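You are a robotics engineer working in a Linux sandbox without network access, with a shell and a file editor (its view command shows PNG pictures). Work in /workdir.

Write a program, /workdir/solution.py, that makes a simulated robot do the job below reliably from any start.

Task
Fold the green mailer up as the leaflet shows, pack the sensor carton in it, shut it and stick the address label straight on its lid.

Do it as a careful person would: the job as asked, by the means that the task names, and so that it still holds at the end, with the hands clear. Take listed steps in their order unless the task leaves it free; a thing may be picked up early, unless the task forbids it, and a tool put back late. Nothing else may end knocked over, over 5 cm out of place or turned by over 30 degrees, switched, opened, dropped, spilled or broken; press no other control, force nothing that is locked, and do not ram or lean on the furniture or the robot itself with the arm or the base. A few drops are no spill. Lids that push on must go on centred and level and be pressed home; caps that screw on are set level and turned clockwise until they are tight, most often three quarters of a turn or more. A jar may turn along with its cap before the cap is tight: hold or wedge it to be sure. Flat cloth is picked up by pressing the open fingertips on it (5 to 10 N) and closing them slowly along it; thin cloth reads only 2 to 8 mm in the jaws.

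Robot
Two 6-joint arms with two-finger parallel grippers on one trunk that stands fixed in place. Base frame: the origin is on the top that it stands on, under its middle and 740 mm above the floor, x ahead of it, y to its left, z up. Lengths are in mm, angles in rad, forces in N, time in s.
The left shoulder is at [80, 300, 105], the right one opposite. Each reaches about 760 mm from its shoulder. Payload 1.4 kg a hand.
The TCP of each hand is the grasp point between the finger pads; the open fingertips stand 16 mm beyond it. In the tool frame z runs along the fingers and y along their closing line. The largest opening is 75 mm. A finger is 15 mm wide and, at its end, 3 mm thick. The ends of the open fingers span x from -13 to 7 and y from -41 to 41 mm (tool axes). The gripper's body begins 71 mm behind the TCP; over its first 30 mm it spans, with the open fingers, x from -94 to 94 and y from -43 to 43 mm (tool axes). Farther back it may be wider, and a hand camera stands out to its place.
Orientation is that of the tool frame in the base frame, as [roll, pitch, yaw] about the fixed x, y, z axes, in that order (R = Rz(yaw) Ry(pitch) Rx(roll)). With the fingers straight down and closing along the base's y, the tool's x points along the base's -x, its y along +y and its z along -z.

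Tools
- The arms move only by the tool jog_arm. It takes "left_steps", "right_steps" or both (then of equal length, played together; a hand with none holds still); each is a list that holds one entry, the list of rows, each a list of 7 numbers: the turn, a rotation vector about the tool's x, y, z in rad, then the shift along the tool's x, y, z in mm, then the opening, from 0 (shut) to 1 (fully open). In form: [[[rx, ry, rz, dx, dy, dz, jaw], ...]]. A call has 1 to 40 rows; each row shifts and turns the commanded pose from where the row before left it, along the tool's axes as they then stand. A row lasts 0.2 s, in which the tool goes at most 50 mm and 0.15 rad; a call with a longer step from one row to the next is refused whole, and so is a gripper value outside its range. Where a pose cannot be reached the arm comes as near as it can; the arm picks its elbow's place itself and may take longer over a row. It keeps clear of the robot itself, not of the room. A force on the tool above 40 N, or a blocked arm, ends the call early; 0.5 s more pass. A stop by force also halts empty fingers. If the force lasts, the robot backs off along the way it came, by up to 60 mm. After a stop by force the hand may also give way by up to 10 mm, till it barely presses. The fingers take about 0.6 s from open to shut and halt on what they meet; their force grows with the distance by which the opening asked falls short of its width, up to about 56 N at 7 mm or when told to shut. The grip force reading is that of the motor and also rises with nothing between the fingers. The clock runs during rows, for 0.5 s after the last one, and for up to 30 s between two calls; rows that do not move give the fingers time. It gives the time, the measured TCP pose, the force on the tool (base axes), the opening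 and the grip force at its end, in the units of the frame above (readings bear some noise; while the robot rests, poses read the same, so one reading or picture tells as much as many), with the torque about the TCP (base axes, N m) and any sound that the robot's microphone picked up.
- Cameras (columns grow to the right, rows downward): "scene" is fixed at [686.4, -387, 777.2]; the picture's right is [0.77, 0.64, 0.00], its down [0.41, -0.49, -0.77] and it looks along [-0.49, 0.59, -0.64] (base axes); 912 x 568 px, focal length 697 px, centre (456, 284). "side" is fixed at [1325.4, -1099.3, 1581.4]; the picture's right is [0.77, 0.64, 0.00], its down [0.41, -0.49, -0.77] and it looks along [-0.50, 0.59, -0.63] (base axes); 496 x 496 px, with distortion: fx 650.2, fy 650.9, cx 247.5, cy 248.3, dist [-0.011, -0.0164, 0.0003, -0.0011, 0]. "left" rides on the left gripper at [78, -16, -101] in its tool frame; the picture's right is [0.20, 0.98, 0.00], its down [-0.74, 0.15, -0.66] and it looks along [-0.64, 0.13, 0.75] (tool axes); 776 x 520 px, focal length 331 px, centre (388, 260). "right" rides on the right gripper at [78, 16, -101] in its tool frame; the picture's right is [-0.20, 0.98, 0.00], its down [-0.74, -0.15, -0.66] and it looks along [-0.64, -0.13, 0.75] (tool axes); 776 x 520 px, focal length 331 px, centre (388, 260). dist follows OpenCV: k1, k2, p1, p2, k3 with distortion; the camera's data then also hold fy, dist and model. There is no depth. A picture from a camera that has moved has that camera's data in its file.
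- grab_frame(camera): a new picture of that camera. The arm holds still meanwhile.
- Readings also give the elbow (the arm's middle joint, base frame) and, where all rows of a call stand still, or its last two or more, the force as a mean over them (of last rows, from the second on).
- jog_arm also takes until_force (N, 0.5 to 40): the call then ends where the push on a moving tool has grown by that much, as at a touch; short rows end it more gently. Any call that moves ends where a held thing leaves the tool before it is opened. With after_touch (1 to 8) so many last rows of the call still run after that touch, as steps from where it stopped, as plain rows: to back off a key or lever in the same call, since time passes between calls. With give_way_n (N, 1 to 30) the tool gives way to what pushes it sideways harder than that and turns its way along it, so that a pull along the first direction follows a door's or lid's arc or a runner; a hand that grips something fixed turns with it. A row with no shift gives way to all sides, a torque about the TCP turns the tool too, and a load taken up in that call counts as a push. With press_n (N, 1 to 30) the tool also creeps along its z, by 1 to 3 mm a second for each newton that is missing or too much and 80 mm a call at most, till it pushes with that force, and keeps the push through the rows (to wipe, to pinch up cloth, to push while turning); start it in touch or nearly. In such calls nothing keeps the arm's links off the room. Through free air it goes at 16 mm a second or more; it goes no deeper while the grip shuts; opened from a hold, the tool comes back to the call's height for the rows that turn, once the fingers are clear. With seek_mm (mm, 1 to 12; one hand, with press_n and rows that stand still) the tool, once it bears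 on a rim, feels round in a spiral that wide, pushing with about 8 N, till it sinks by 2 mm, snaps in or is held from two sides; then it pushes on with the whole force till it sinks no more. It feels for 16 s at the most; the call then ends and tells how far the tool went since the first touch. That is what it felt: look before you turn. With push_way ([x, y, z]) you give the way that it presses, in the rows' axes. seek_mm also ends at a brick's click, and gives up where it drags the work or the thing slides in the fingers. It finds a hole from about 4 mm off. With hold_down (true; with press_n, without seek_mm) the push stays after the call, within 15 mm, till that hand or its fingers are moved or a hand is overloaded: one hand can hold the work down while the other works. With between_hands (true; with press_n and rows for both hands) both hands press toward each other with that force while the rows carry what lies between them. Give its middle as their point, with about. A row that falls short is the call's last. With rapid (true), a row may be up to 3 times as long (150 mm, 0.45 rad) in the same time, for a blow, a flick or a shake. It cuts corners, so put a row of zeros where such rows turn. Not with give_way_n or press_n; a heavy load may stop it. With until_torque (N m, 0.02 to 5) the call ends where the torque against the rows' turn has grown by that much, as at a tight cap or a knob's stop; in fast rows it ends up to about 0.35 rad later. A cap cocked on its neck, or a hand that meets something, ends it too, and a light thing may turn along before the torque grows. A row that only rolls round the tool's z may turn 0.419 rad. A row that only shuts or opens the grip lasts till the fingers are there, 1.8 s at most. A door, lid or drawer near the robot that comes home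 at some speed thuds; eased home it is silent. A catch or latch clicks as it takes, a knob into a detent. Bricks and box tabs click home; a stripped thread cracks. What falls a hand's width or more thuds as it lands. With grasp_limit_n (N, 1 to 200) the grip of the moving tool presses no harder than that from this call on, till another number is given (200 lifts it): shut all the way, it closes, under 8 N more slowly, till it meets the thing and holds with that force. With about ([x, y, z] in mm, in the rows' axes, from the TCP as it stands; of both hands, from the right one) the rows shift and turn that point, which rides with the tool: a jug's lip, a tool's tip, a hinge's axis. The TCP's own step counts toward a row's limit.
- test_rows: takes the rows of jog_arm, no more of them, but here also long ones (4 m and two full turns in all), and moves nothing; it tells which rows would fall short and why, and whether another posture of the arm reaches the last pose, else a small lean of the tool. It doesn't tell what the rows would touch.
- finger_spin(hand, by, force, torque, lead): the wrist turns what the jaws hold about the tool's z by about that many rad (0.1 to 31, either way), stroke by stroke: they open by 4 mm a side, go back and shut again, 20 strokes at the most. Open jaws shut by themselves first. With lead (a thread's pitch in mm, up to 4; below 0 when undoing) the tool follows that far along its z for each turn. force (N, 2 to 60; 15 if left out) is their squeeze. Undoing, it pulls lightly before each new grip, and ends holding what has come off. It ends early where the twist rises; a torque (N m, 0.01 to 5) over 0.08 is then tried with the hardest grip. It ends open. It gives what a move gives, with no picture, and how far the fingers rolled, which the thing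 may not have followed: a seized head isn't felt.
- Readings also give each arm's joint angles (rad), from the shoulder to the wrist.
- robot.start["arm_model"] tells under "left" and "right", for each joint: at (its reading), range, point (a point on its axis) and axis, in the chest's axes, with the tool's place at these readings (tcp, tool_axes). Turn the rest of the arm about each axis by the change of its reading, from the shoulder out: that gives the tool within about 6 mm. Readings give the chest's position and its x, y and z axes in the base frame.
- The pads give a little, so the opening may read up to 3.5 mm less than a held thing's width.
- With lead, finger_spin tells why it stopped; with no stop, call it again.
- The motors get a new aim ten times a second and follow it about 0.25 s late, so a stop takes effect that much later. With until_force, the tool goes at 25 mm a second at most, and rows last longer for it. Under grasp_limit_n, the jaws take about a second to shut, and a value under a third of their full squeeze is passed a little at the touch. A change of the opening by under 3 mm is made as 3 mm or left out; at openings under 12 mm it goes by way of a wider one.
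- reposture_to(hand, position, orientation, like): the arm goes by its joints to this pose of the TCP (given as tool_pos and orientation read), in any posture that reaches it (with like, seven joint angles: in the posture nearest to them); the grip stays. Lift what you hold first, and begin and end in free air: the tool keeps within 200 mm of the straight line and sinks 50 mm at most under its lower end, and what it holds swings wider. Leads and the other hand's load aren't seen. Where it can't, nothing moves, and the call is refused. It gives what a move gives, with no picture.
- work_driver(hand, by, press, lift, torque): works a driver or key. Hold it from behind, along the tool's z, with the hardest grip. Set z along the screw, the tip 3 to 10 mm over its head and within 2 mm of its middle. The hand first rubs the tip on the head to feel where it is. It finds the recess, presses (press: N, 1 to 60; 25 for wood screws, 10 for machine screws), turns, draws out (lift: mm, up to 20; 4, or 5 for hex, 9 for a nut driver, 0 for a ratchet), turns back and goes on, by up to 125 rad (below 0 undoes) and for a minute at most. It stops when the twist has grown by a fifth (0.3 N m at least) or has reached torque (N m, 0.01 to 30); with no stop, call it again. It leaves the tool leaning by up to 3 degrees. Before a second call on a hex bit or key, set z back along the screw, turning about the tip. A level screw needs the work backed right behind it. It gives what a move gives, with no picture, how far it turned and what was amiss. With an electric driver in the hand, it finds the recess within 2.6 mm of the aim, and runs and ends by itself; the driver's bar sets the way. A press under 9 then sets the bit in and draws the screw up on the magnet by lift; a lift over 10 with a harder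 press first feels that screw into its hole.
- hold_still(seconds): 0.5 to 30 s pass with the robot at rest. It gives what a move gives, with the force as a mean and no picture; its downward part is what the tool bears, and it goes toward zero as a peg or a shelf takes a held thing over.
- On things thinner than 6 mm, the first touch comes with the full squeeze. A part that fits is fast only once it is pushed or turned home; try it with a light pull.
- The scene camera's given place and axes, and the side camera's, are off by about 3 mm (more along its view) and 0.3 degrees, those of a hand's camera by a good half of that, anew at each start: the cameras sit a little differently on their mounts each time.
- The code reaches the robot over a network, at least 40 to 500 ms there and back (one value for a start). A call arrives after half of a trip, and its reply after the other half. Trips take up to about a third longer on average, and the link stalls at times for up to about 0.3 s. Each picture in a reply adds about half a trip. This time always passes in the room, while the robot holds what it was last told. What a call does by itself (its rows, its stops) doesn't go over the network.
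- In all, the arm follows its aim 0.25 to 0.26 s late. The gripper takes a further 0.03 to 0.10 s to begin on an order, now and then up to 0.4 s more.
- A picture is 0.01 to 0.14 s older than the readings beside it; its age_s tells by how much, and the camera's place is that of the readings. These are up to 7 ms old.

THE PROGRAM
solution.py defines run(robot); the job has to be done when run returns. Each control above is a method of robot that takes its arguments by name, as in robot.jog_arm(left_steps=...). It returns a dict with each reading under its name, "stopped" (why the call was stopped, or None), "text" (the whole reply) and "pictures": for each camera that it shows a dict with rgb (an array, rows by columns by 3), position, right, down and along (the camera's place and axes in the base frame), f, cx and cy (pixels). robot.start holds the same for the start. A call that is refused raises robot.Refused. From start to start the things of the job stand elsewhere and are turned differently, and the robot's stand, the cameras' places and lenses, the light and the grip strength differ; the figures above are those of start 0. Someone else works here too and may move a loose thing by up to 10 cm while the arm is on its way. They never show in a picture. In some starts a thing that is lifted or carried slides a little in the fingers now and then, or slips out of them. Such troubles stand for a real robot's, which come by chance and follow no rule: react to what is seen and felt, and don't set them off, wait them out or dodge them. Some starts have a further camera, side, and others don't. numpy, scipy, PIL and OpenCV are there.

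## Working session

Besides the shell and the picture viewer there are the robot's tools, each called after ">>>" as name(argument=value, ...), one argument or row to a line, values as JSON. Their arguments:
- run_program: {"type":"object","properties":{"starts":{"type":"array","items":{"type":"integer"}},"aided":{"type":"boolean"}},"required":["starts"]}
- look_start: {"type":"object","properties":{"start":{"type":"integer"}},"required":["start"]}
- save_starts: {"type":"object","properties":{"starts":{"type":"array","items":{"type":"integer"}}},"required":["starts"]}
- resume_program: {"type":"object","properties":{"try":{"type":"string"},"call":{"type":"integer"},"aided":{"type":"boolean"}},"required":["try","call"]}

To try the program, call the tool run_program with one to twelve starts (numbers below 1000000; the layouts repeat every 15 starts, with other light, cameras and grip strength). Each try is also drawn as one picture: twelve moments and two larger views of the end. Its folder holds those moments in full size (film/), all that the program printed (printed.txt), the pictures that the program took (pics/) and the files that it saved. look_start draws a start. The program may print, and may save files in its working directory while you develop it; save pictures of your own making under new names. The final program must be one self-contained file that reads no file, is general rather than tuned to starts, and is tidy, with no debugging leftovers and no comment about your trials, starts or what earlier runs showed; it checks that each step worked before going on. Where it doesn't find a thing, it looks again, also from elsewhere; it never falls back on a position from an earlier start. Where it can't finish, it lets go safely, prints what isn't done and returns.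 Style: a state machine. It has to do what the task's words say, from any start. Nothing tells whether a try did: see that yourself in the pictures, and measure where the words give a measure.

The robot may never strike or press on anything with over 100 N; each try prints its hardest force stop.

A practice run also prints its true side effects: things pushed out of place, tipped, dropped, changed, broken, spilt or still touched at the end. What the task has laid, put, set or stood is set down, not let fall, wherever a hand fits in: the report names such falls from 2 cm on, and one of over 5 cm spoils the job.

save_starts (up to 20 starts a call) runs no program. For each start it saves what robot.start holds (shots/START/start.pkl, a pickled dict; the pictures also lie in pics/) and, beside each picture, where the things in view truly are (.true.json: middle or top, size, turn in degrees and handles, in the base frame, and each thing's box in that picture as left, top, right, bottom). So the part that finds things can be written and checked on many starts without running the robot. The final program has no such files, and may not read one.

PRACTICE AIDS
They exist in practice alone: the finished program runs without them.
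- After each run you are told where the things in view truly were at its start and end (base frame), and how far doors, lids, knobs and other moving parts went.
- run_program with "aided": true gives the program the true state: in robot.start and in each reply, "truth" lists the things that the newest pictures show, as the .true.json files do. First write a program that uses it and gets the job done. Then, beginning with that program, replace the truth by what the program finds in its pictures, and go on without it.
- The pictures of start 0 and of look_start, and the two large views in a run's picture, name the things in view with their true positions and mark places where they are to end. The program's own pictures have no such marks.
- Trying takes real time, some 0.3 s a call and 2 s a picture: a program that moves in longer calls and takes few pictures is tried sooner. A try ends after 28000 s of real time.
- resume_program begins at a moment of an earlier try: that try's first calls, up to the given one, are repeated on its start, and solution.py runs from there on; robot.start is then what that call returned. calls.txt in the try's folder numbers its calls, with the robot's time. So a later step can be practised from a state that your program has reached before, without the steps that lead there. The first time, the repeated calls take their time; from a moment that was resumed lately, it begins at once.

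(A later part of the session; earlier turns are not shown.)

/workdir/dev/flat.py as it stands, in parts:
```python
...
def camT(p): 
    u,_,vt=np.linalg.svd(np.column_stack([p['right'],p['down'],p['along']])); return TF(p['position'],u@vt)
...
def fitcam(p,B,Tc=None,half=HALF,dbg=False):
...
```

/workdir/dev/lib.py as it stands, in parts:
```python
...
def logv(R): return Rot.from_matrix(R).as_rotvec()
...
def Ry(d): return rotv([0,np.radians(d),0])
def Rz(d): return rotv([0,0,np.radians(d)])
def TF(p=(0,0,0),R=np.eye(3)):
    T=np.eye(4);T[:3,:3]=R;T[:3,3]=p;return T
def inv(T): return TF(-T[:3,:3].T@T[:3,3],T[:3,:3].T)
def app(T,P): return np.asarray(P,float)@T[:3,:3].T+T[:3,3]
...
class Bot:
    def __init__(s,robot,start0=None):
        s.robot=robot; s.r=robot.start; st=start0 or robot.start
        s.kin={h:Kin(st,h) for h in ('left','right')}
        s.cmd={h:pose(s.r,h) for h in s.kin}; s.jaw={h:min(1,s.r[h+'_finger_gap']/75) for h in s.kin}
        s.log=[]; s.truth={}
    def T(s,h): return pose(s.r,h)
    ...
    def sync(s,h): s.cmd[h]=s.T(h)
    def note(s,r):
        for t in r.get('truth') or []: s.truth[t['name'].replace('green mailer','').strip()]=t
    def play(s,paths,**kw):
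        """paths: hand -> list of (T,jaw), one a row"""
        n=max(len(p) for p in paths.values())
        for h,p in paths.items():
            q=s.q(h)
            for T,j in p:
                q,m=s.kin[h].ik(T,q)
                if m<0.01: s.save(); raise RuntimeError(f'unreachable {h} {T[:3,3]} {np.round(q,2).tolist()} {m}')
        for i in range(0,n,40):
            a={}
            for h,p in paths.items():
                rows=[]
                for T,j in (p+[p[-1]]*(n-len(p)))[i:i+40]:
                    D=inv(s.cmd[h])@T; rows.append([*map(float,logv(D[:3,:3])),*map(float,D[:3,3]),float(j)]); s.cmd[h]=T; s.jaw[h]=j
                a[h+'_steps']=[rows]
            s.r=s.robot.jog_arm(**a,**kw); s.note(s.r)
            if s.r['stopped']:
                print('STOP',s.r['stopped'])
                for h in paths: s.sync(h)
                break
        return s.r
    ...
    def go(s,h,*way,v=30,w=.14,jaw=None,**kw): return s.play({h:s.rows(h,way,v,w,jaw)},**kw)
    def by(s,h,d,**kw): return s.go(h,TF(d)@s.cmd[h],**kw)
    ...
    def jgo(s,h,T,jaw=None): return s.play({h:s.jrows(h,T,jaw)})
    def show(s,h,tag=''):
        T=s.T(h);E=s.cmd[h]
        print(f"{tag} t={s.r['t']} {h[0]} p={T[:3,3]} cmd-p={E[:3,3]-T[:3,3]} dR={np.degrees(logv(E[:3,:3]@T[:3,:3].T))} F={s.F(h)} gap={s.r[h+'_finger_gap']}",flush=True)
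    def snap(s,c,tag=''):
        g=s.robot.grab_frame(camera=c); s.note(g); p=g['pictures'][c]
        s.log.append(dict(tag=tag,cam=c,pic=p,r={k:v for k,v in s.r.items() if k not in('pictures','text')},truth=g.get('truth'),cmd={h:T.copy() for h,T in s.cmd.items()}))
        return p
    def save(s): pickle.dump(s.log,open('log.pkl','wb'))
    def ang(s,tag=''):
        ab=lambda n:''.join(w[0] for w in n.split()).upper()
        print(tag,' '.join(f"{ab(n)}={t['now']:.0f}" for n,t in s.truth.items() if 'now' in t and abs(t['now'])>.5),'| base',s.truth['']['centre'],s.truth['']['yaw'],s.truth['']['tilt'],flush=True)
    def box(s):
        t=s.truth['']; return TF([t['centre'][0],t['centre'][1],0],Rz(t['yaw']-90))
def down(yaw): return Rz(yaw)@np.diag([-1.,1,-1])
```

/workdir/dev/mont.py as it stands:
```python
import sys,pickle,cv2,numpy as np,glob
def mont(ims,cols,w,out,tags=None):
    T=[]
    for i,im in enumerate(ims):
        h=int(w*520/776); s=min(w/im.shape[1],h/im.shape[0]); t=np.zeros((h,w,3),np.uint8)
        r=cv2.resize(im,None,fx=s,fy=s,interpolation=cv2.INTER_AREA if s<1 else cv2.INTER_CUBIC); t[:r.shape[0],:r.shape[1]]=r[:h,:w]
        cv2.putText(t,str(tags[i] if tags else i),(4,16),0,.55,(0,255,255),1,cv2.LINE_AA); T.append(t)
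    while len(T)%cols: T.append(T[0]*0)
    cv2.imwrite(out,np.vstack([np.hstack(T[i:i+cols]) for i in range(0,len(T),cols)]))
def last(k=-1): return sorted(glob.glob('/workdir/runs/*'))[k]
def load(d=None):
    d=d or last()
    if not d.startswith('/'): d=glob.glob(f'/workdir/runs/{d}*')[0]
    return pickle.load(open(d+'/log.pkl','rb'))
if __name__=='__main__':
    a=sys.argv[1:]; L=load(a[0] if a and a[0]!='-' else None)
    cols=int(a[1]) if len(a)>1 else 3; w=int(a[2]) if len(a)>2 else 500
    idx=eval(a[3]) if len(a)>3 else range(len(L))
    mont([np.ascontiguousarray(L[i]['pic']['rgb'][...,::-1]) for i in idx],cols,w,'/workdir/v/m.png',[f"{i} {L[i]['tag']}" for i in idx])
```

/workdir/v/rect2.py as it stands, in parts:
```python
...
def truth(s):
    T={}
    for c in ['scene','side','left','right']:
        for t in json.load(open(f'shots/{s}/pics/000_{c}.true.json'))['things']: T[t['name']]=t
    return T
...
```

```bash
cd /workdir; head -8 runs/004_start7/printed.txt; python3 - <<'E'
import sys; sys.path.insert(0,'dev')
from mont import *
for l in load()[:5]: print(l['r']['left_joint angles'],l['r']['right_joint angles'],l['r']['left_tool_pos'],l['r']['left_orientation'],l['r']['right_tool_pos'],l['r']['stopped'],[k for k in l['r'] if 'short' in k or 'note' in k])
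print(l['r'])
E
python3 dev/mont.py - 2 776 "[0,1,2,3]"
```

```text
 t=6.5 l p=[329.7  19.1  44.9] cmd-p=[ 0.3  0.9 -4.9] dR=[ 0.6 -0.1 -0. ] F=[-0.7  0.4  0.3] gap=75.1
 t=8.0 l p=[329.   19.1  42.9] cmd-p=[ 1.   0.9 -2.9] dR=[ 0.2 -0.1  0. ] F=[-0.5  0.5  0.4] gap=0.0
 t=11.4 l p=[325.4  27.6  39.7] cmd-p=[ 4.6 -7.6  0.3] dR=[  0.   -0.2 -20.9] F=[-0.8  0.1  0. ] gap=0.0
 t=12.9 l p=[325.6  27.1  40.3] cmd-p=[ 4.4 -7.1 -0.3] dR=[  0.2  -0.  -20.6] F=[0.8 0.4 0.2] gap=74.7
 t=15.3 l p=[317.7  45.6  39.3] cmd-p=[12.3 -5.6  0.7] dR=[ -0.4  -0.4 -20.7] F=[-0.3  0.3 -0.2] gap=0.0
 t=27.3 l p=[161.6 266.1  26.6] cmd-p=[97.4 34.9 -0.6] dR=[  0.    0.2 -19.8] F=[1.1 0.1 0.1] gap=75.1
dn t=28.2 l p=[160.8 266.6  25. ] cmd-p=[98.2 34.4 -1. ] dR=[ -0.   -0.  -19.9] F=[0.5 0.2 0.6] gap=75.1
dn t=29.0 l p=[161.  266.7  23.3] cmd-p=[98.  34.3 -1.3] dR=[ -0.   -0.  -19.9] F=[-0.3  0.2 -0.4] gap=75.1
[0.728, 0.606, 0.0, 1.351, 1.178, 1.562, 0.726] [0.297, -0.031, 0.0, 1.923, 0.965, 0.834, -1.157] [329.7, 19.1, 44.9] [-3.131, -0.002, -3.141] [331.8, -131.2, 128.5] None []
[0.73, 0.609, 0.0, 1.354, 1.176, 1.566, 0.73] [0.298, -0.031, 0.0, 1.923, 0.965, 0.834, -1.157] [329.0, 19.1, 42.9] [-3.138, -0.002, 3.141] [331.7, -131.1, 128.5] None []
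[0.84, 0.614, 0.0, 1.36, 1.169, 1.567, -0.368] [0.298, -0.031, 0.0, 1.923, 0.965, 0.834, -1.159] [325.4, 27.6, 39.7] [-3.138, 0.0, 1.936] [331.6, -131.1, 128.4] None []
[0.84, 0.614, 0.0, 1.356, 1.169, 1.569, -0.37] [0.298, -0.031, 0.0, 1.923, 0.965, 0.834, -1.159] [325.6, 27.1, 40.3] [-3.14, 0.004, 1.93] [331.6, -131.1, 128.4] None []
[0.887, 0.461, 0.0, 1.597, 1.093, 1.569, -1.108] [0.298, -0.031, 0.0, 1.923, 0.965, 0.834, -1.159] [317.7, 45.6, 39.3] [-3.131, -0.002, 1.147] [331.5, -131.1, 128.4] None []
{'stopped': None, 't': 15.3, 'left_tool_pos': [317.7, 45.6, 39.3], 'left_orientation': [-3.131, -0.002, 1.147], 'left_contact_force': [-0.3, 0.3, -0.2], 'left_ft_torque': [-0.04, -0.04, 0.02], 'left_finger_gap': 0.0, 'left_gripper_force': 38.9, 'left_joint angles': [0.887, 0.461, 0.0, 1.597, 1.093, 1.569, -1.108], 'left_elbow': [147.1, 193.3, 341.3], 'right_tool_pos': [331.5, -131.1, 128.4], 'right_orientation': [3.14, 0.78, -1.576], 'right_contact_force': [1.1, 0.2, 0.7], 'right_ft_torque': [0.02, -0.01, 0.0], 'right_finger_gap': 75.1, 'right_gripper_force': 0.1, 'right_joint angles': [0.298, -0.031, 0.0, 1.923, 0.965, 0.834, -1.159], 'right_elbow': [71.0, -296.9, 369.0], "left joints allow a turn about the tool's z of": [0.873, -3.316], 'chest position': [0.3, 0.1, 105.0], 'chest axes': [[1.0, 0.0, 0.0], [0.0, 1.0, 0.0], [0.0, 0.0, 1.0]], 'truth': [{'name': 'green mailer', 'centre': [259.0, 301.0, 2.0], 'size': [176.0, 113.0, 3.0], 'yaw': 81.0, 'tilt': 0, 'foot_top_z': [0.0, 3.0]}, {'name': 'sensor carton', 'centre': [145.0, -125.0, 16.0], 'size': [115.0, 56.0, 32.0], 'yaw': 91.0, 'tilt': 0, 'foot_top_z': [0.0, 32.0]}, {'name': 'green mailer inside', 'top': [255.0, 301.0, 3.0], 'size': [132.0, 86.0], 'yaw': 81.0}, {'name': 'address label', 'centre': [127.0, 544.0, 75.0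], 'size': [62.0, 94.0, 0.0], 'yaw': 91.0, 'tilt': 0, 'foot_top_z': [74.0, 76.0]}, {'name': 'green mailer left inner wall', 'centre': [230.0, 121.0, 2.0], 'handles': [[227.0, 101.0, 2.0]], 'moves': 'turns', 'axis': [-0.99, 0.16, 0.0], 'pivot': [235.0, 149.0, 2.0], 'now': 0.0, 'shut_open': [90.0, 0.0]}, {'name': 'green mailer left front ear', 'centre': [325.0, 179.0, 2.0], 'handles': [[318.0, 160.0, 2.0]], 'moves': 'turns', 'axis': [-0.99, 0.16, 0.0], 'pivot': [331.0, 203.0, 2.0], 'now': -0.0, 'shut_open': [90.0, 0.0]}, {'name': 'green mailer left wall top', 'centre': [235.0, 152.0, 2.0], 'moves': 'turns', 'axis': [-0.99, 0.16, 0.0], 'pivot': [236.0, 156.0, 2.0], 'now': 0.0, 'shut_open': [90.0, 0.0]}, {'name': 'green mailer left outer wall', 'centre': [240.0, 184.0, 2.0], 'moves': 'turns', 'axis': [-0.99, 0.16, 0.0], 'pivot': [245.0, 213.0, 2.0], 'now': -0.0, 'shut_open': [90.0, 0.0]}, {'name': 'green mailer left back ear', 'centre': [158.0, 205.0, 2.0], 'handles': [[159.0, 185.0, 2.0]], 'moves': 'turns', 'axis': [-0.99, 0.16, 0.0], 'pivot': [160.0, 230.0, 2.0], 'now': 0.0, 'shut_open': [90.0, 0.0]}, {'name': 'green mailer front wall', 'centre': [343.0, 287.0, 2.0], 'moves': 'turns', 'axis': [-0.16, -0.99, 0.0], 'pivot': [314.0, 292.0, 2.0], 'now': 0.0, 'shut_open': [90.0, 0.0]}, {'name': 'green mailer back wall', 'centre': [174.0, 314.0, 2.0], 'moves': 'turns', 'axis': [0.16, 0.99, 0.0], 'pivot': [203.0, 309.0, 2.0], 'now': -0.0, 'shut_open': [90.0, 0.0]}, {'name': 'green mailer left lid wing', 'centre': [75.0, 230.0, 2.0], 'handles': [[60.0, 212.0, 2.0]], 'moves': 'turns', 'axis': [-0.99, 0.16, 0.0], 'pivot': [81.0, 251.0, 2.0], 'now': 0.0, 'shut_open': [90.0, 0.0]}, {'name': 'green mailer right front ear', 'centre': [359.0, 396.0, 2.0], 'handles': [[358.0, 416.0, 2.0]],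 'moves': 'turns', 'axis': [0.99, -0.16, 0.0], 'pivot': [357.0, 371.0, 2.0], 'now': -0.0, 'shut_open': [90.0, 0.0]}, {'name': 'green mailer lid', 'centre': [91.0, 327.0, 2.0], 'moves': 'turns', 'axis': [0.16, 0.99, 0.0], 'pivot': [145.0, 318.0, 2.0], 'now': -0.0, 'shut_open': [90.0, 0.0]}, {'name': 'green mailer right outer wall', 'centre': [277.0, 417.0, 2.0], 'moves': 'turns', 'axis': [0.99, -0.16, 0.0], 'pivot': [272.0, 388.0, 2.0], 'now': -0.0, 'shut_open': [90.0, 0.0]}, {'name': 'green mailer right back ear', 'centre': [193.0, 422.0, 2.0], 'handles': [[199.0, 441.0, 2.0]], 'moves': 'turns', 'axis': [0.99, -0.16, 0.0], 'pivot': [187.0, 398.0, 2.0], 'now': 0.0, 'shut_open': [90.0, 0.0]}]}
```

View /workdir/v/m.png

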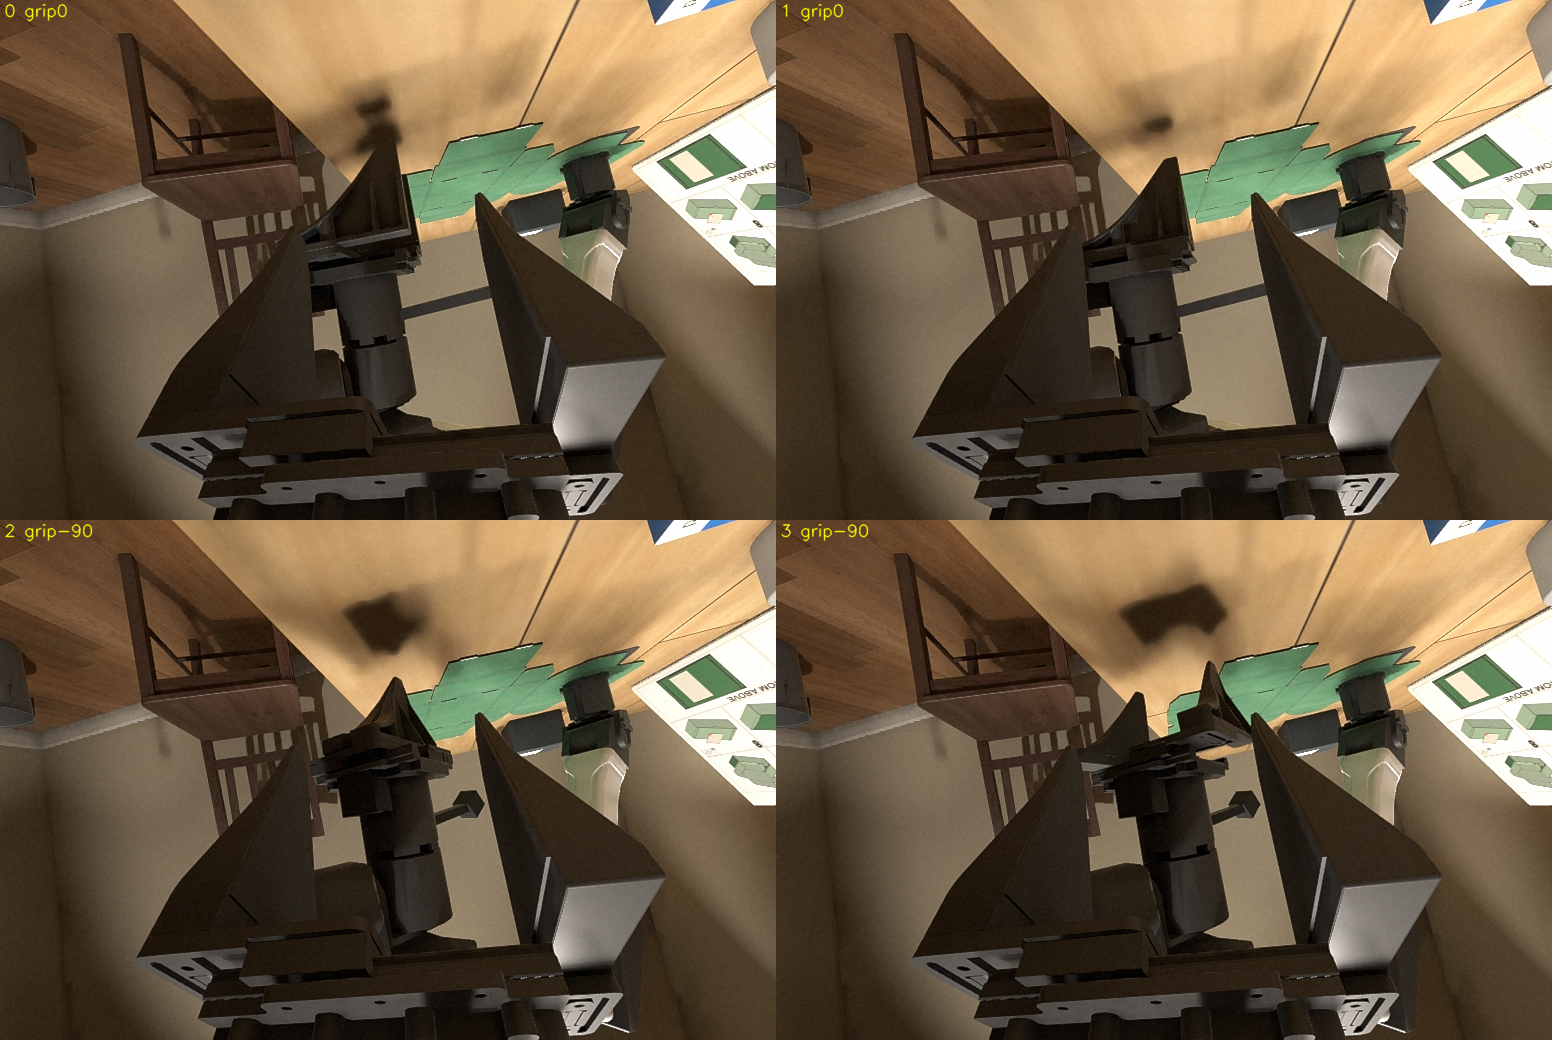

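```bash
cd /workdir/dev; python3 - <<'E'
s=open('lib.py').read()
s=s.replace("""            if s.r['stopped']:
""","""            x=[l for l in s.r['text'].split('\\n') if not l.startswith(('t:','left_','right_','chest','left joints','right joints'))]
            if x: print('  TEXT',x)
            if s.r['stopped']:
""")
open('lib.py','w').write(s)
E
cat > exp.py <<'E'
from lib import *
def run(robot):
    b=Bot(robot); L,R='left','right'
    B=None;b.snap('scene')
    B=b.box(); c=B[:3,3]; yaw=b.truth['']['yaw']-90
    b.jgo(L,TF(c+(0,0,60),down(yaw)),jaw=1)
    b.go(L,TF(c+(0,0,26),down(yaw)));b.show(L)
    for i in range(6):
        b.by(L,(0,0,-2)); b.show(L,'dn')
    b.by(L,(0,0,-8)); b.show(L,'dn8')
    b.by(L,(0,0,0)); b.show(L,'still')
    b.by(L,(0,0,0)); b.show(L,'still')
    b.by(L,(0,0,2)); b.show(L,'up2')
    b.by(L,(0,0,2)); b.show(L,'up2')
    b.by(L,(0,0,20)); b.show(L,'up20'); b.sync(L)
    b.by(L,(0,0,-40),v=10); b.show(L,'dn40')
    b.by(L,(0,0,0)); b.show(L,'still')
    b.by(L,(0,0,30),v=10); b.show(L,'up30'); b.sync(L)
    b.go(L,TF(c+(0,0,24),down(yaw)));b.show(L)
    b.play({L:[(b.cmd[L],1)]*5},press_n=6); b.show(L,'press'); b.sync(L)
    b.by(L,(0,-80,0),v=10,press_n=6); b.show(L,'drag'); b.ang(); b.sync(L)
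    b.go(L,TF(b.cmd[L][:3,3],down(yaw-20)),w=.05,press_n=6); b.show(L,'turn');b.snap('scene'); b.ang(); b.sync(L)
    b.by(L,(0,0,3)); b.show(L,'up')
    b.by(L,(0,0,3)); b.show(L,'up')
    b.by(L,(0,0,30)); b.show(L,'up')
    b.save()
E
```

```text
(no output)
```

>>> run_program(
  starts=[7],
  aided=true,
)

```text
start 7: the program ran to its end; ended at 27 s after 26 calls; force stops 0; side effects: none; picture: runs/005_start7/film.png
truly, at the start (base frame, mm): green mailer middle [259.0, 301.0, 2.0], turned 81.0 degrees; sensor carton middle [145.0, -125.0, 16.0], turned 91.0 degrees; green mailer inside top [255.0, 301.0, 3.0], turned 81.0 degrees; address label middle [127.0, 544.0, 75.0], turned 91.0 degrees; green mailer front wall middle [343.0, 287.0, 2.0], turned to 0.0 degrees (shut 90.0, open 0.0); green mailer right front ear middle [359.0, 396.0, 2.0], turned to -0.0 degrees (shut 90.0, open 0.0); green mailer left front ear middle [325.0, 179.0, 2.0], turned to -0.0 degrees (shut 90.0, open 0.0); green mailer right outer wall middle [277.0, 417.0, 2.0], turned to -0.0 degrees (shut 90.0, open 0.0); green mailer right wall top middle [282.0, 449.0, 2.0], turned to 0.0 degrees (shut 90.0, open 0.0); green mailer left outer wall middle [240.0, 184.0, 2.0], turned to -0.0 degrees (shut 90.0, open 0.0); green mailer right inner wall middle [287.0, 480.0, 2.0], turned to 0.0 degrees (shut 90.0, open 0.0); green mailer left wall top middle [235.0, 152.0, 2.0], turned to 0.0 degrees (shut 90.0, open 0.0); green mailer back wall middle [174.0, 314.0, 2.0], turned to -0.0 degrees (shut 90.0, open 0.0); green mailer right back ear middle [193.0, 422.0, 2.0], turned to 0.0 degrees (shut 90.0, open 0.0); green mailer left inner wall middle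 [230.0, 121.0, 2.0], turned to 0.0 degrees (shut 90.0, open 0.0); green mailer left back ear middle [158.0, 205.0, 2.0], turned to 0.0 degrees (shut 90.0, open 0.0)
truly, at the end (base frame, mm): green mailer middle [257.0, 256.0, 2.0], turned 77.0 degrees; sensor carton middle [145.0, -125.0, 16.0], turned 91.0 degrees; green mailer inside top [253.0, 257.0, 3.0], turned 77.0 degrees; address label middle [127.0, 544.0, 75.0], turned 91.0 degrees; green mailer front wall middle [340.0, 237.0, 2.0], turned to 0.1 degrees (shut 90.0, open 0.0); green mailer left outer wall middle [232.0, 141.0, 2.0], turned to 0.0 degrees (shut 90.0, open 0.0); green mailer back wall middle [173.0, 274.0, 2.0], turned to -0.0 degrees (shut 90.0, open 0.0); green mailer left front ear middle [315.0, 130.0, 2.0], turned to 0.0 degrees (shut 90.0, open 0.0); green mailer left wall top middle [225.0, 109.0, 2.0], turned to 0.0 degrees (shut 90.0, open 0.0); green mailer left back ear middle [151.0, 167.0, 2.0], turned to 0.0 degrees (shut 90.0, open 0.0); green mailer right outer wall middle [283.0, 370.0, 2.0], turned to 0.0 degrees (shut 90.0, open 0.0); green mailer right front ear middle [363.0, 345.0, 2.0], turned to 0.0 degrees (shut 90.0, open 0.0); green mailer left inner wall middle [218.0, 78.0, 2.0], turned to 0.0 degrees (shut 90.0, open 0.0); green mailer right back ear middle [199.0, 381.0, 2.0], turned to 0.2 degrees (shut 90.0, open 0.0); green mailer right wall top middle [290.0, 402.0, 2.0], turned to 0.0 degrees (shut 90.0, open 0.0); green mailer lid middle [92.0, 293.0, 2.0], turned to 0.0 degrees (shut 90.0, open 0.0)
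truly, parts that move: green mailer front wall turns from 90 (shut) to 0 (open) degrees: 0 at the start, 0 to 0.1 on the way, 0.1 at the end; green mailer right front ear turns from 90 (shut) to 0 (open) degrees: -0 at the start, -0 to -0 on the way, 0 at the end; green mailer left front ear turns from 90 (shut) to 0 (open) degrees: -0 at the start, -0 to -0 on the way, 0 at the end; green mailer right outer wall turns from 90 (shut) to 0 (open) degrees: -0 at the start, -0 to -0 on the way, 0 at the end; green mailer right wall top turns from 90 (shut) to 0 (open) degrees: 0 at the start, 0 to 0 on the way, 0 at the end; green mailer left outer wall turns from 90 (shut) to 0 (open) degrees: -0 at the start, -0 to -0 on the way, 0 at the end; green mailer right inner wall turns from 90 (shut) to 0 (open) degrees: 0 at the start, 0 to 0 on the way, -0 at the end; green mailer left wall top turns from 90 (shut) to 0 (open) degrees: 0 at the start, 0 to 0 on the way, 0 at the end
 t=3.7 l p=[261.1 301.2  28.1] cmd-p=[-2.1 -0.2 -2.1] dR=[ 0.1  0.2 -0.1] F=[0.8 0.  0.5] gap=75.1
dn t=4.6 l p=[259.7 301.7  25.7] cmd-p=[-0.7 -0.7 -1.7] dR=[ 0.1 -0.  -0.2] F=[0.3 0.  0.4] gap=75.1
dn t=5.4 l p=[260.1 301.5  23.8] cmd-p=[-1.1 -0.5 -1.8] dR=[ 0.1  0.1 -0.1] F=[-0.1  0.2  0.6] gap=75.1
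dn t=6.2 l p=[259.8 301.4  21.4] cmd-p=[-0.8 -0.4 -1.4] dR=[ 0.1 -0.  -0.1] F=[-0.2  0.  -0.2] gap=75.1
dn t=7.1 l p=[259.6 301.3  20. ] cmd-p=[-0.6 -0.3 -2. ] dR=[ 0.1  0.1 -0. ] F=[-0.3  0.8  0.7] gap=75.1
dn t=7.9 l p=[260.3 302.1  18.9] cmd-p=[-1.3 -1.1 -2.9] dR=[ 0.2  0.2 -0.2] F=[ 1.7 -1.   2.9] gap=75.1
dn t=8.8 l p=[260.3 301.7  18.6] cmd-p=[-1.3 -0.7 -4.6] dR=[ 0.2  0.2 -0.1] F=[ 0.  -0.3  4.4] gap=75.1
dn8 t=9.6 l p=[260.2 301.9  18. ] cmd-p=[ -1.2  -0.9 -12. ] dR=[ 0.2  0.2 -0.2] F=[-0.1 -2.6 12.7] gap=74.7
still t=10.4 l p=[260.1 301.7  18.1] cmd-p=[ -1.1  -0.7 -12.1] dR=[ 0.2  0.2 -0.1] F=[ 0.6 -1.1 11.6] gap=74.7
still t=11.2 l p=[260.1 301.7  18.1] cmd-p=[ -1.1  -0.7 -12.1] dR=[ 0.2  0.2 -0.1] F=[-0.1 -1.8 11.4] gap=74.7
up2 t=12.1 l p=[260.1 301.7  18.2] cmd-p=[ -1.1  -0.7 -10.2] dR=[ 0.2  0.2 -0.1] F=[ 0.9 -2.   9.2] gap=74.7
up2 t=12.9 l p=[260.1 301.8  18.4] cmd-p=[-1.1 -0.8 -8.4] dR=[ 0.1  0.2 -0.1] F=[ 0.7 -1.4  7.2] gap=74.7
up20 t=13.8 l p=[255.6 301.3  26.4] cmd-p=[ 3.4 -0.3  3.6] dR=[ 0.1 -0.8  0. ] F=[ 0.5  0.6 -0.9] gap=75.1
dn40 t=15.2 l p=[260.6 302.1  16.2] cmd-p=[ -5.   -0.8 -29.8] dR=[-0.6  1.3 -0.3] F=[ 0.6 -2.5 24.6] gap=74.7
still t=16.1 l p=[260.6 302.   16.2] cmd-p=[ -5.   -0.7 -29.8] dR=[-0.6  1.3 -0.3] F=[-0.5 -2.6 24.8] gap=74.7
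up30 t=17.3 l p=[258.1 302.   19.4] cmd-p=[-2.5 -0.7 -3. ] dR=[-0.6  0.6 -0.1] F=[ 0.5 -0.6 -0.5] gap=75.1
 t=18.1 l p=[259.2 300.5  23.1] cmd-p=[-0.2  0.5  0.9] dR=[ 0.2 -0.3 -0.1] F=[ 0.4  0.7 -0.6] gap=75.1
press t=19.8 l p=[262.  301.   18.4] cmd-p=[-3.   0.   5.6] dR=[ 0.2  0.4 -0.1] F=[ 0.8 -1.   5.6] gap=74.7
drag t=22.0 l p=[258.2 229.3  19.1] cmd-p=[ 3.8 -8.3 -0.7] dR=[-1.4 -0.2  0.3] F=[0.1 2.1 3.1] gap=74.7
  | base [257.0, 258.0, 2.0] 78.0 0
turn t=24.1 l p=[265.4 224.5  18.3] cmd-p=[-7.2  4.8  0.8] dR=[ 0.6  1.5 -1. ] F=[1.  1.3 2.5] gap=75.1
  | base [257.0, 256.0, 2.0] 78.0 0
up t=25.1 l p=[264.9 224.3  18.6] cmd-p=[0.5 0.2 2.7] dR=[-0.1 -0.1  0.1] F=[0.4 0.3 2. ] gap=75.1
up t=25.9 l p=[264.1 224.4  18.9] cmd-p=[1.3 0.1 5.4] dR=[-0.  -0.3  0.4] F=[-1.2  0.1  0.4] gap=75.1
up t=26.8 l p=[260.3 224.   44.7] cmd-p=[5.1 0.5 9.6] dR=[ 0.3 -1.5  0.8] F=[-0.8  0.3  0. ] gap=75.1
```

```bash
cd /workdir; head -12 $(ls -d runs/* | tail -1)/printed.txt
```

```text
 t=3.7 l p=[261.1 301.2  28.1] cmd-p=[-2.1 -0.2 -2.1] dR=[ 0.1  0.2 -0.1] F=[0.8 0.  0.5] gap=75.1
dn t=4.6 l p=[259.7 301.7  25.7] cmd-p=[-0.7 -0.7 -1.7] dR=[ 0.1 -0.  -0.2] F=[0.3 0.  0.4] gap=75.1
dn t=5.4 l p=[260.1 301.5  23.8] cmd-p=[-1.1 -0.5 -1.8] dR=[ 0.1  0.1 -0.1] F=[-0.1  0.2  0.6] gap=75.1
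dn t=6.2 l p=[259.8 301.4  21.4] cmd-p=[-0.8 -0.4 -1.4] dR=[ 0.1 -0.  -0.1] F=[-0.2  0.  -0.2] gap=75.1
dn t=7.1 l p=[259.6 301.3  20. ] cmd-p=[-0.6 -0.3 -2. ] dR=[ 0.1  0.1 -0. ] F=[-0.3  0.8  0.7] gap=75.1
dn t=7.9 l p=[260.3 302.1  18.9] cmd-p=[-1.3 -1.1 -2.9] dR=[ 0.2  0.2 -0.2] F=[ 1.7 -1.   2.9] gap=75.1
dn t=8.8 l p=[260.3 301.7  18.6] cmd-p=[-1.3 -0.7 -4.6] dR=[ 0.2  0.2 -0.1] F=[ 0.  -0.3  4.4] gap=75.1
dn8 t=9.6 l p=[260.2 301.9  18. ] cmd-p=[ -1.2  -0.9 -12. ] dR=[ 0.2  0.2 -0.2] F=[-0.1 -2.6 12.7] gap=74.7
still t=10.4 l p=[260.1 301.7  18.1] cmd-p=[ -1.1  -0.7 -12.1] dR=[ 0.2  0.2 -0.1] F=[ 0.6 -1.1 11.6] gap=74.7
still t=11.2 l p=[260.1 301.7  18.1] cmd-p=[ -1.1  -0.7 -12.1] dR=[ 0.2  0.2 -0.1] F=[-0.1 -1.8 11.4] gap=74.7
up2 t=12.1 l p=[260.1 301.7  18.2] cmd-p=[ -1.1  -0.7 -10.2] dR=[ 0.2  0.2 -0.1] F=[ 0.9 -2.   9.2] gap=74.7
up2 t=12.9 l p=[260.1 301.8  18.4] cmd-p=[-1.1 -0.8 -8.4] dR=[ 0.1  0.2 -0.1] F=[ 0.7 -1.4  7.2] gap=74.7
```

```bash
cd /workdir/dev; python3 - <<'E'
s=open('lib.py').read()
s=s.replace("""            s.r=s.robot.jog_arm(**a,**kw); s.note(s.r)
""","""            if s.test:
                t=s.robot.test_rows(**a)['text']
                if 'short' in t and 'would fall short' in t: print('  TEST',t); s.save(); raise RuntimeError('short')
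            s.r=s.robot.jog_arm(**a,**kw); s.note(s.r)
""").replace("s.log=[];","s.log=[]; s.test=True;")
s=s.replace("""    def box(s):
        t=s.truth['']; return TF([t['centre'][0],t['centre'][1],0],Rz(t['yaw']-90))
""","""    def box(s):
        t=s.truth['']; return TF([t['centre'][0],t['centre'][1],0],Rz(t['yaw']-90))
def tip(p,R,off=(-3,0,16)): return TF(np.asarray(p,float)-R@np.asarray(off,float),R)
def lean(az,tilt,roll=0):
    # fingers lean by tilt toward azimuth az; roll 0: camera on the side they point away from
    return Rz(az)@Ry(-tilt)@down(roll)
""")
open('lib.py','w').write(s)
E
cat > exp.py <<'E'
from lib import *
import flat
def corr(b,h,B):
    p=b.snap(h,'cal'); Tc,n,e=flat.fitcam(p,B); T=b.T(h); Tt=Tc@inv(flat.camT(p))@T
    print('corr',h,n,e,Tt[:3,3]-T[:3,3],np.degrees(logv(T[:3,:3].T@Tt[:3,:3]))); return inv(Tt)@T
def run(robot):
    b=Bot(robot); L,R='left','right'
    b.snap('scene'); B=b.box(); Y=b.truth['']['yaw']-90; W=lambda *p: app(B,p)
    RL=lean(Y-60,25)
    b.jgo(L,tip(W(-10,50,80),RL),jaw=0); CL=corr(b,L,B)
    b.go(L,tip(W(-10,50,-6),RL)@CL,v=15); b.show(L,'hold')
    RR=lean(Y+180,20,-90)
    b.jgo(R,tip(W(125,-50,60),RR),jaw=0); CR=corr(b,R,B)
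    g=lambda u,z,v=-50: tip(W(u,v,z),RR)@CR
    b.go(R,g(125,10)); b.show(R)
    b.go(R,g(125,-3),v=5); b.show(R,'table')
    for u in (120,116,112,108):
        b.go(R,g(u,-3),v=5); b.show(R,f'u{u}'); b.ang()
    b.snap(R,'edge')
    for a in (0,5,10,20,30,45,60):
        r=51; b.go(R,g(56.5+r*np.cos(np.radians(a)),r*np.sin(np.radians(a))),v=5); b.show(R,f'a{a}'); b.ang()
    b.snap(R,'up');b.snap('scene');b.snap(L)
    b.go(R,g(125,40),v=10); b.ang('free')
    b.save()
E
```

```text
(no output)
```

>>> run_program(
  starts=[10],
  aided=true,
)

```text
start 10: the program crashed; ended at 7 s after 6 calls; force stops 0; side effects: post box is still touched; picture: runs/006_start10/film.png
truly, at the start (base frame, mm): green mailer middle [287.0, 187.0, 2.0], turned 66.0 degrees; sensor carton middle [126.0, -119.0, 16.0], turned 89.0 degrees; green mailer inside top [283.0, 189.0, 3.0], turned 66.0 degrees; address label middle [140.0, 551.0, 75.0], turned 89.0 degrees; green mailer right front ear middle [408.0, 254.0, 2.0], turned to -0.0 degrees (shut 90.0, open 0.0); green mailer right wall top middle [347.0, 325.0, 2.0], turned to 0.0 degrees (shut 90.0, open 0.0); green mailer right outer wall middle [334.0, 295.0, 2.0], turned to -0.0 degrees (shut 90.0, open 0.0); green mailer right inner wall middle [359.0, 354.0, 2.0], turned to 0.0 degrees (shut 90.0, open 0.0); green mailer front wall middle [365.0, 153.0, 2.0], turned to 0.0 degrees (shut 90.0, open 0.0); green mailer right back ear middle [253.0, 322.0, 2.0], turned to 0.0 degrees (shut 90.0, open 0.0); green mailer back wall middle [208.0, 222.0, 2.0], turned to -0.0 degrees (shut 90.0, open 0.0); green mailer right lid wing middle [170.0, 346.0, 2.0], turned to 0.0 degrees (shut 90.0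, open 0.0); green mailer left front ear middle [320.0, 53.0, 2.0], turned to -0.0 degrees (shut 90.0, open 0.0); green mailer left outer wall middle [240.0, 80.0, 2.0], turned to -0.0 degrees (shut 90.0, open 0.0); green mailer lid middle [131.0, 255.0, 2.0], turned to -0.0 degrees (shut 90.0, open 0.0); green mailer left back ear middle [166.0, 121.0, 2.0], turned to 0.0 degrees (shut 90.0, open 0.0)
truly, at the end (base frame, mm): green mailer middle [287.0, 187.0, 2.0], turned 66.0 degrees; sensor carton middle [126.0, -119.0, 16.0], turned 89.0 degrees; green mailer inside top [283.0, 189.0, 3.0], turned 66.0 degrees; address label middle [140.0, 551.0, 75.0], turned 89.0 degrees; green mailer right outer wall middle [334.0, 295.0, 2.0], turned to 0.0 degrees (shut 90.0, open 0.0); green mailer right back ear middle [253.0, 322.0, 2.0], turned to 0.0 degrees (shut 90.0, open 0.0); green mailer right wall top middle [347.0, 325.0, 2.0], turned to -0.0 degrees (shut 90.0, open 0.0); green mailer back wall middle [208.0, 222.0, 2.0], turned to 0.0 degrees (shut 90.0, open 0.0); green mailer right front ear middle [408.0, 254.0, 2.0], turned to 0.0 degrees (shut 90.0, open 0.0); green mailer front wall middle [365.0, 153.0, 2.0], turned to 0.0 degrees (shut 90.0, open 0.0); green mailer right inner wall middle [359.0, 354.0, 2.0], turned to -0.0 degrees (shut 90.0, open 0.0); green mailer right lid wing middle [170.0, 346.0, 2.0], turned to -0.0 degrees (shut 90.0, open 0.0); green mailer lid middle [131.0, 255.0, 2.0], turned to -0.0 degrees (shut 90.0, open 0.0); green mailer left outer wall middle [240.0, 80.0, 2.0], turned to -0.0 degrees (shut 90.0, open 0.0); green mailer left back ear middle [166.0, 120.0, 2.0], turned to -0.0 degrees (shut 90.0, open 0.0); green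 mailer left front ear middle [320.0, 53.0, 2.0], turned to -0.0 degrees (shut 90.0, open 0.0)
truly, parts that move: green mailer right front ear turns from 90 (shut) to 0 (open) degrees: -0 at the start, -0 to -0 on the way, 0 at the end; green mailer right wall top turns from 90 (shut) to 0 (open) degrees: 0 at the start, 0 to 0 on the way, -0 at the end; green mailer right outer wall turns from 90 (shut) to 0 (open) degrees: -0 at the start, -0 to -0 on the way, 0 at the end; green mailer right inner wall turns from 90 (shut) to 0 (open) degrees: 0 at the start, 0 to 0 on the way, -0 at the end; green mailer front wall turns from 90 (shut) to 0 (open) degrees: 0 at the start, 0 to 0 on the way, 0 at the end; green mailer right back ear turns from 90 (shut) to 0 (open) degrees: 0 at the start, 0 to 0 on the way, 0 at the end; green mailer back wall turns from 90 (shut) to 0 (open) degrees: -0 at the start, -0 to -0 on the way, 0 at the end; green mailer right lid wing turns from 90 (shut) to 0 (open) degrees: 0 at the start, 0 to 0 on the way, -0 at the end
corr left 182 0.26478270441293716 [-1.   1.2  0.1] [ 1.6 -0.8 -1.4]
hold t=6.5 l p=[299.9 246.   20.2] cmd-p=[ -1.7  -1.  -13.1] dR=[ 0.6  0.1 -0.8] F=[-0.5  2.4 12. ] gap=0.0
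UNREACH right [ 0.8  1.3  0.1  1.9  1.2 -0.4] -9
Traceback (most recent call last):
  File "solution.py", line 3, in run
    def run(robot): exp.run(robot)
                    ~~~~~~~^^^^^^^
  File "/workdir/dev/exp.py", line 13, in run
    b.jgo(R,tip(W(125,-50,60),RR),jaw=0); CR=corr(b,R,B)
    ~~~~~^^^^^^^^^^^^^^^^^^^^^^^^^^^^^^^
  File "/workdir/dev/lib.py", line 96, in jgo
    def jgo(s,h,T,jaw=None): return s.play({h:s.jrows(h,T,jaw)})
                                    ~~~~~~^^^^^^^^^^^^^^^^^^^^^^
  File "/workdir/dev/lib.py", line 65, in play
    if m<0.01: s.save(); raise RuntimeError(f'unreachable {h} {T[:3,3]} {np.round(q,2).tolist()} {m}')
                         ^^^^^^^^^^^^^^^^^^^^^^^^^^^^^^^^^^^^^^^^^^^^^^^^^^^^^^^^^^^^^^^^^^^^^^^^^^^^^
RuntimeError: unreachable right [ 425.8 -213.8  115.8] [0.2, 0.66, 0.99, 1.54, 1.48, -0.09] -0.003320150976549696
```

```bash
cd /workdir/dev; cat > exp.py <<'E'
from lib import *
import flat
def corr(b,h,B):
    p=b.snap(h,'cal'); Tc,n,e=flat.fitcam(p,B); T=b.T(h); Tt=Tc@inv(flat.camT(p))@T
    print('corr',h,n,e,Tt[:3,3]-T[:3,3],np.degrees(logv(T[:3,:3].T@Tt[:3,:3]))); return inv(Tt)@T
def run(robot):
    b=Bot(robot); L,R='left','right'
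    b.snap('scene'); B=b.box(); Y=b.truth['']['yaw']-90; W=lambda *p: app(B,p)
    RR=lean(75,35,0)
    b.jgo(R,tip(W(-30,-75,60),RR),jaw=0); CR=corr(b,R,B)
    b.go(R,tip(W(-30,-75,-8),RR)@CR,v=15); b.show(R,'hold')
    RL=lean(Y+180,15,180)
    b.jgo(L,tip(W(125,50,60),RL),jaw=0); CL=corr(b,L,B)
    g=lambda u,z,v=50: tip(W(u,v,z),RL,(3,0,16))@CL
    b.go(L,g(125,10)); b.show(L)
    b.go(L,g(125,-3),v=5); b.show(L,'table')
    for u in (118,114,110,106):
        b.go(L,g(u,-3),v=5); b.show(L,f'u{u}'); b.ang()
    b.snap(L,'edge')
    arc=lambda a,r:g(56.5+r*np.cos(np.radians(a)),r*np.sin(np.radians(a)))
    for a in (0,5,10,20,30,45):
        b.go(L,arc(a,49),v=5); b.show(L,f'a{a}'); b.ang()
    b.snap(L,'up');b.snap('scene');b.snap(R)
    b.go(L,arc(5,50),v=10); b.ang('free')
    for top in (70,90,110):
        b.go(L,*[arc(a,50) for a in range(10,top+1,10)],v=10); b.show(L,f'a{top}'); b.ang()
        b.go(L,*[arc(a,50) for a in range(top,9,-10)],v=10); b.ang('free')
    b.r=robot.hold_still(seconds=10); b.note(b.r); b.ang('later')
    b.save()
E
```

```text
(no output)
```

>>> run_program(
  starts=[8],
  aided=true,
)

```text
start 8: the program ran to its end; ended at 46 s after 52 calls; force stops 0; side effects: post box is still touched; picture: runs/007_start8/film.png
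truly, at the start (base frame, mm): green mailer middle [192.0, 220.0, 2.0], turned 81.0 degrees; sensor carton middle [122.0, -114.0, 16.0], turned 89.0 degrees; green mailer inside top [188.0, 221.0, 3.0], turned 81.0 degrees; address label middle [130.0, 556.0, 75.0], turned 89.0 degrees; green mailer right front ear middle [292.0, 316.0, 2.0], turned to -0.0 degrees (shut 90.0, open 0.0); green mailer front wall middle [276.0, 207.0, 2.0], turned to 0.0 degrees (shut 90.0, open 0.0); green mailer right outer wall middle [210.0, 337.0, 2.0], turned to -0.0 degrees (shut 90.0, open 0.0); green mailer right wall top middle [214.0, 369.0, 2.0], turned to 0.0 degrees (shut 90.0, open 0.0); green mailer right inner wall middle [219.0, 400.0, 2.0], turned to 0.0 degrees (shut 90.0, open 0.0); green mailer left front ear middle [258.0, 99.0, 2.0], turned to -0.0 degrees (shut 90.0, open 0.0); green mailer right back ear middle [125.0, 342.0, 2.0], turned to 0.0 degrees (shut 90.0, open 0.0); green mailer left outer wall middle [174.0, 104.0, 2.0], turned to -0.0 degrees (shut 90.0, open 0.0); green mailer back wall middle [107.0, 233.0, 2.0], turned to -0.0 degrees (shut 90.0, open 0.0); green mailer left wall top middle [169.0, 72.0, 2.0], turned to 0.0 degrees (shut 90.0, open 0.0); green mailer left inner wall middle [164.0, 41.0, 2.0], turned to 0.0 degrees (shut 90.0, open 0.0); green mailer left back ear middle [92.0, 125.0, 2.0], turned to 0.0 degrees (shut 90.0, open 0.0)
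truly, at the end (base frame, mm): green mailer middle [193.0, 227.0, 2.0], turned 82.0 degrees; sensor carton middle [122.0, -114.0, 16.0], turned 89.0 degrees; green mailer inside top [189.0, 227.0, 3.0], turned 82.0 degrees; address label middle [130.0, 556.0, 75.0], turned 89.0 degrees; green mailer left outer wall middle [177.0, 111.0, 2.0], turned to 0.0 degrees (shut 90.0, open 0.0); green mailer front wall middle [278.0, 215.0, 2.0], turned to -0.0 degrees (shut 90.0, open 0.0); green mailer left back ear middle [94.0, 130.0, 2.0], turned to 0.0 degrees (shut 90.0, open 0.0); green mailer right front ear middle [292.0, 324.0, 2.0], turned to -0.0 degrees (shut 90.0, open 0.0); green mailer left wall top middle [172.0, 79.0, 2.0], turned to -0.0 degrees (shut 90.0, open 0.0); green mailer back wall middle [109.0, 239.0, 2.0], turned to 0.0 degrees (shut 90.0, open 0.0); green mailer left inner wall middle [167.0, 47.0, 2.0], turned to -0.0 degrees (shut 90.0, open 0.0); green mailer left front ear middle [261.0, 106.0, 2.0], turned to 0.0 degrees (shut 90.0, open 0.0); green mailer right outer wall middle [210.0, 343.0, 2.0], turned to -0.0 degrees (shut 90.0, open 0.0); green mailer left lid wing middle [11.0, 154.0, 2.0], turned to 0.0 degrees (shut 90.0, open 0.0); green mailer right wall top middle [215.0, 375.0, 2.0], turned to -0.0 degrees (shut 90.0, open 0.0); green mailer lid middle [26.0, 251.0, 2.0], turned to -0.0 degrees (shut 90.0, open 0.0)
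truly, parts that move: green mailer right front ear turns from 90 (shut) to 0 (open) degrees: -0 at the start, -0 to -0 on the way, -0 at the end; green mailer front wall turns from 90 (shut) to 0 (open) degrees: 0 at the start, 0 to 0 on the way, -0 at the end; green mailer right outer wall turns from 90 (shut) to 0 (open) degrees: -0 at the start, -0 to -0 on the way, -0 at the end; green mailer right wall top turns from 90 (shut) to 0 (open) degrees: 0 at the start, 0 to 0 on the way, -0 at the end; green mailer right inner wall turns from 90 (shut) to 0 (open) degrees: 0 at the start, 0 to 0 on the way, -0 at the end; green mailer left front ear turns from 90 (shut) to 0 (open) degrees: -0 at the start, -0 to -0 on the way, 0 at the end; green mailer right back ear turns from 90 (shut) to 0 (open) degrees: 0 at the start, 0 to 0 on the way, 0 at the end; green mailer left outer wall turns from 90 (shut) to 0 (open) degrees: -0 at the start, -0 to -0 on the way, 0 at the end
corr right 168 0.2533760741353035 [-8.2  3.  -1.2] [ 0.4 -1.1 -1.2]
hold t=5.6 r p=[155.4 143.2  21. ] cmd-p=[  0.4  -6.9 -16.5] dR=[-2.3  0.2 -0.4] F=[-0.9  0.2  3.4] gap=0.0
corr left 110 0.23970477283000946 [ 2.  -6.6 -0.9] [ 0.4 -0.8 -1.9]
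 t=8.1 l p=[328.6 253.6  28.6] cmd-p=[-0.1  1.8 -3. ] dR=[ 0.   0.5 -0. ] F=[-0.2  0.   0.3] gap=0.0
table t=9.4 l p=[328.3 253.8  17. ] cmd-p=[ 0.2  1.6 -4.4] dR=[ 0.1  0.5 -0.1] F=[ 0.8 -0.9  3.8] gap=0.0
u118 t=10.4 l p=[327.8 254.1  17. ] cmd-p=[-6.2  2.4 -4.4] dR=[ 0.3  1.8 -0.1] F=[ 2.8 -1.7  5.9] gap=0.0
  | base [193.0, 226.0, 2.0] 82.0 0
u114 t=11.3 l p=[327.6 253.9  16.9] cmd-p=[-10.    3.2  -4.3] dR=[ 0.4  2.7 -0. ] F=[ 2.5 -0.8  4. ] gap=0.0
  | base [193.0, 226.0, 2.0] 82.0 0
u110 t=12.1 l p=[327.2 254.   16.8] cmd-p=[-13.5   3.7  -4.2] dR=[ 0.6  3.7 -0.1] F=[ 4.6 -1.2  5.5] gap=0.0
  | base [193.0, 226.0, 2.0] 82.0 0
u106 t=12.9 l p=[326.9 253.9  16.7] cmd-p=[-17.2   4.5  -4.1] dR=[ 0.8  4.5 -0. ] F=[ 4.4 -1.5  5.1] gap=0.0
  | base [193.0, 226.0, 2.0] 82.0 0
a0 t=13.9 l p=[326.9 253.9  16.9] cmd-p=[-17.7   4.6  -1.3] dR=[ 0.8  4.5 -0. ] F=[ 4.  -0.2  3.3] gap=0.0
  | base [193.0, 226.0, 2.0] 82.0 0
a5 t=14.8 l p=[315.2 255.8  21. ] cmd-p=[-6.1  2.7 -1.1] dR=[ 0.3  1.6 -0.1] F=[ 1.5 -0.5  0. ] gap=0.0
  | base [193.0, 226.0, 2.0] 82.0 0
a10 t=15.6 l p=[310.1 257.   23. ] cmd-p=[-1.6  1.6  1.1] dR=[ 0.1  0.4 -0.1] F=[ 0.7  0.4 -0.3] gap=0.0
  | base [193.0, 226.0, 2.0] 82.0 0
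a20 t=16.7 l p=[306.5 257.7  29.7] cmd-p=[-0.2  1.2  2.6] dR=[ 0.  -0.  -0.1] F=[-0.3  0.1 -1.4] gap=0.0
  | base [193.0, 226.0, 2.0] 82.0 0
a30 t=17.7 l p=[303.  258.7  37.9] cmd-p=[-0.2  0.8  2.2] dR=[ 0.1  0.1 -0.1] F=[ 0.7 -0.9  0.5] gap=0.0
  | base [193.0, 226.0, 2.0] 82.0 0
a45 t=19.0 l p=[295.5 259.9  48.6] cmd-p=[-0.4  0.8  1.6] dR=[ 0.1  0.2 -0.1] F=[ 1.6  0.  -0.9] gap=0.0
  | base [193.0, 226.0, 2.0] 82.0 0
free  | base [193.0, 226.0, 2.0] 82.0 0
a70 t=22.8 l p=[279.4 262.9  61.1] cmd-p=[-1.7  0.5  1.5] dR=[ 0.1  0.2 -0.1] F=[ 0.8 -0.1 -0.2] gap=0.0
  | base [193.0, 226.0, 2.0] 82.0 0
free  | base [193.0, 227.0, 2.0] 82.0 0
a90 t=27.3 l p=[262.1 265.6  64.5] cmd-p=[-1.3  0.5  1.1] dR=[ 0.1  0.2 -0.1] F=[ 1.2 -0.2  0.5] gap=0.0
  | base [193.0, 227.0, 2.0] 82.0 0
free  | base [193.0, 227.0, 2.0] 82.0 0
a110 t=32.6 l p=[243.7 269.   61.6] cmd-p=[ 0.3 -0.2  1. ] dR=[ 0.  -0.4 -0. ] F=[-0.5 -0.5 -0.5] gap=0.0
  | base [193.0, 227.0, 2.0] 82.0 0
free  | base [193.0, 227.0, 2.0] 82.0 0
later  | base [193.0, 227.0, 2.0] 82.0 0
```

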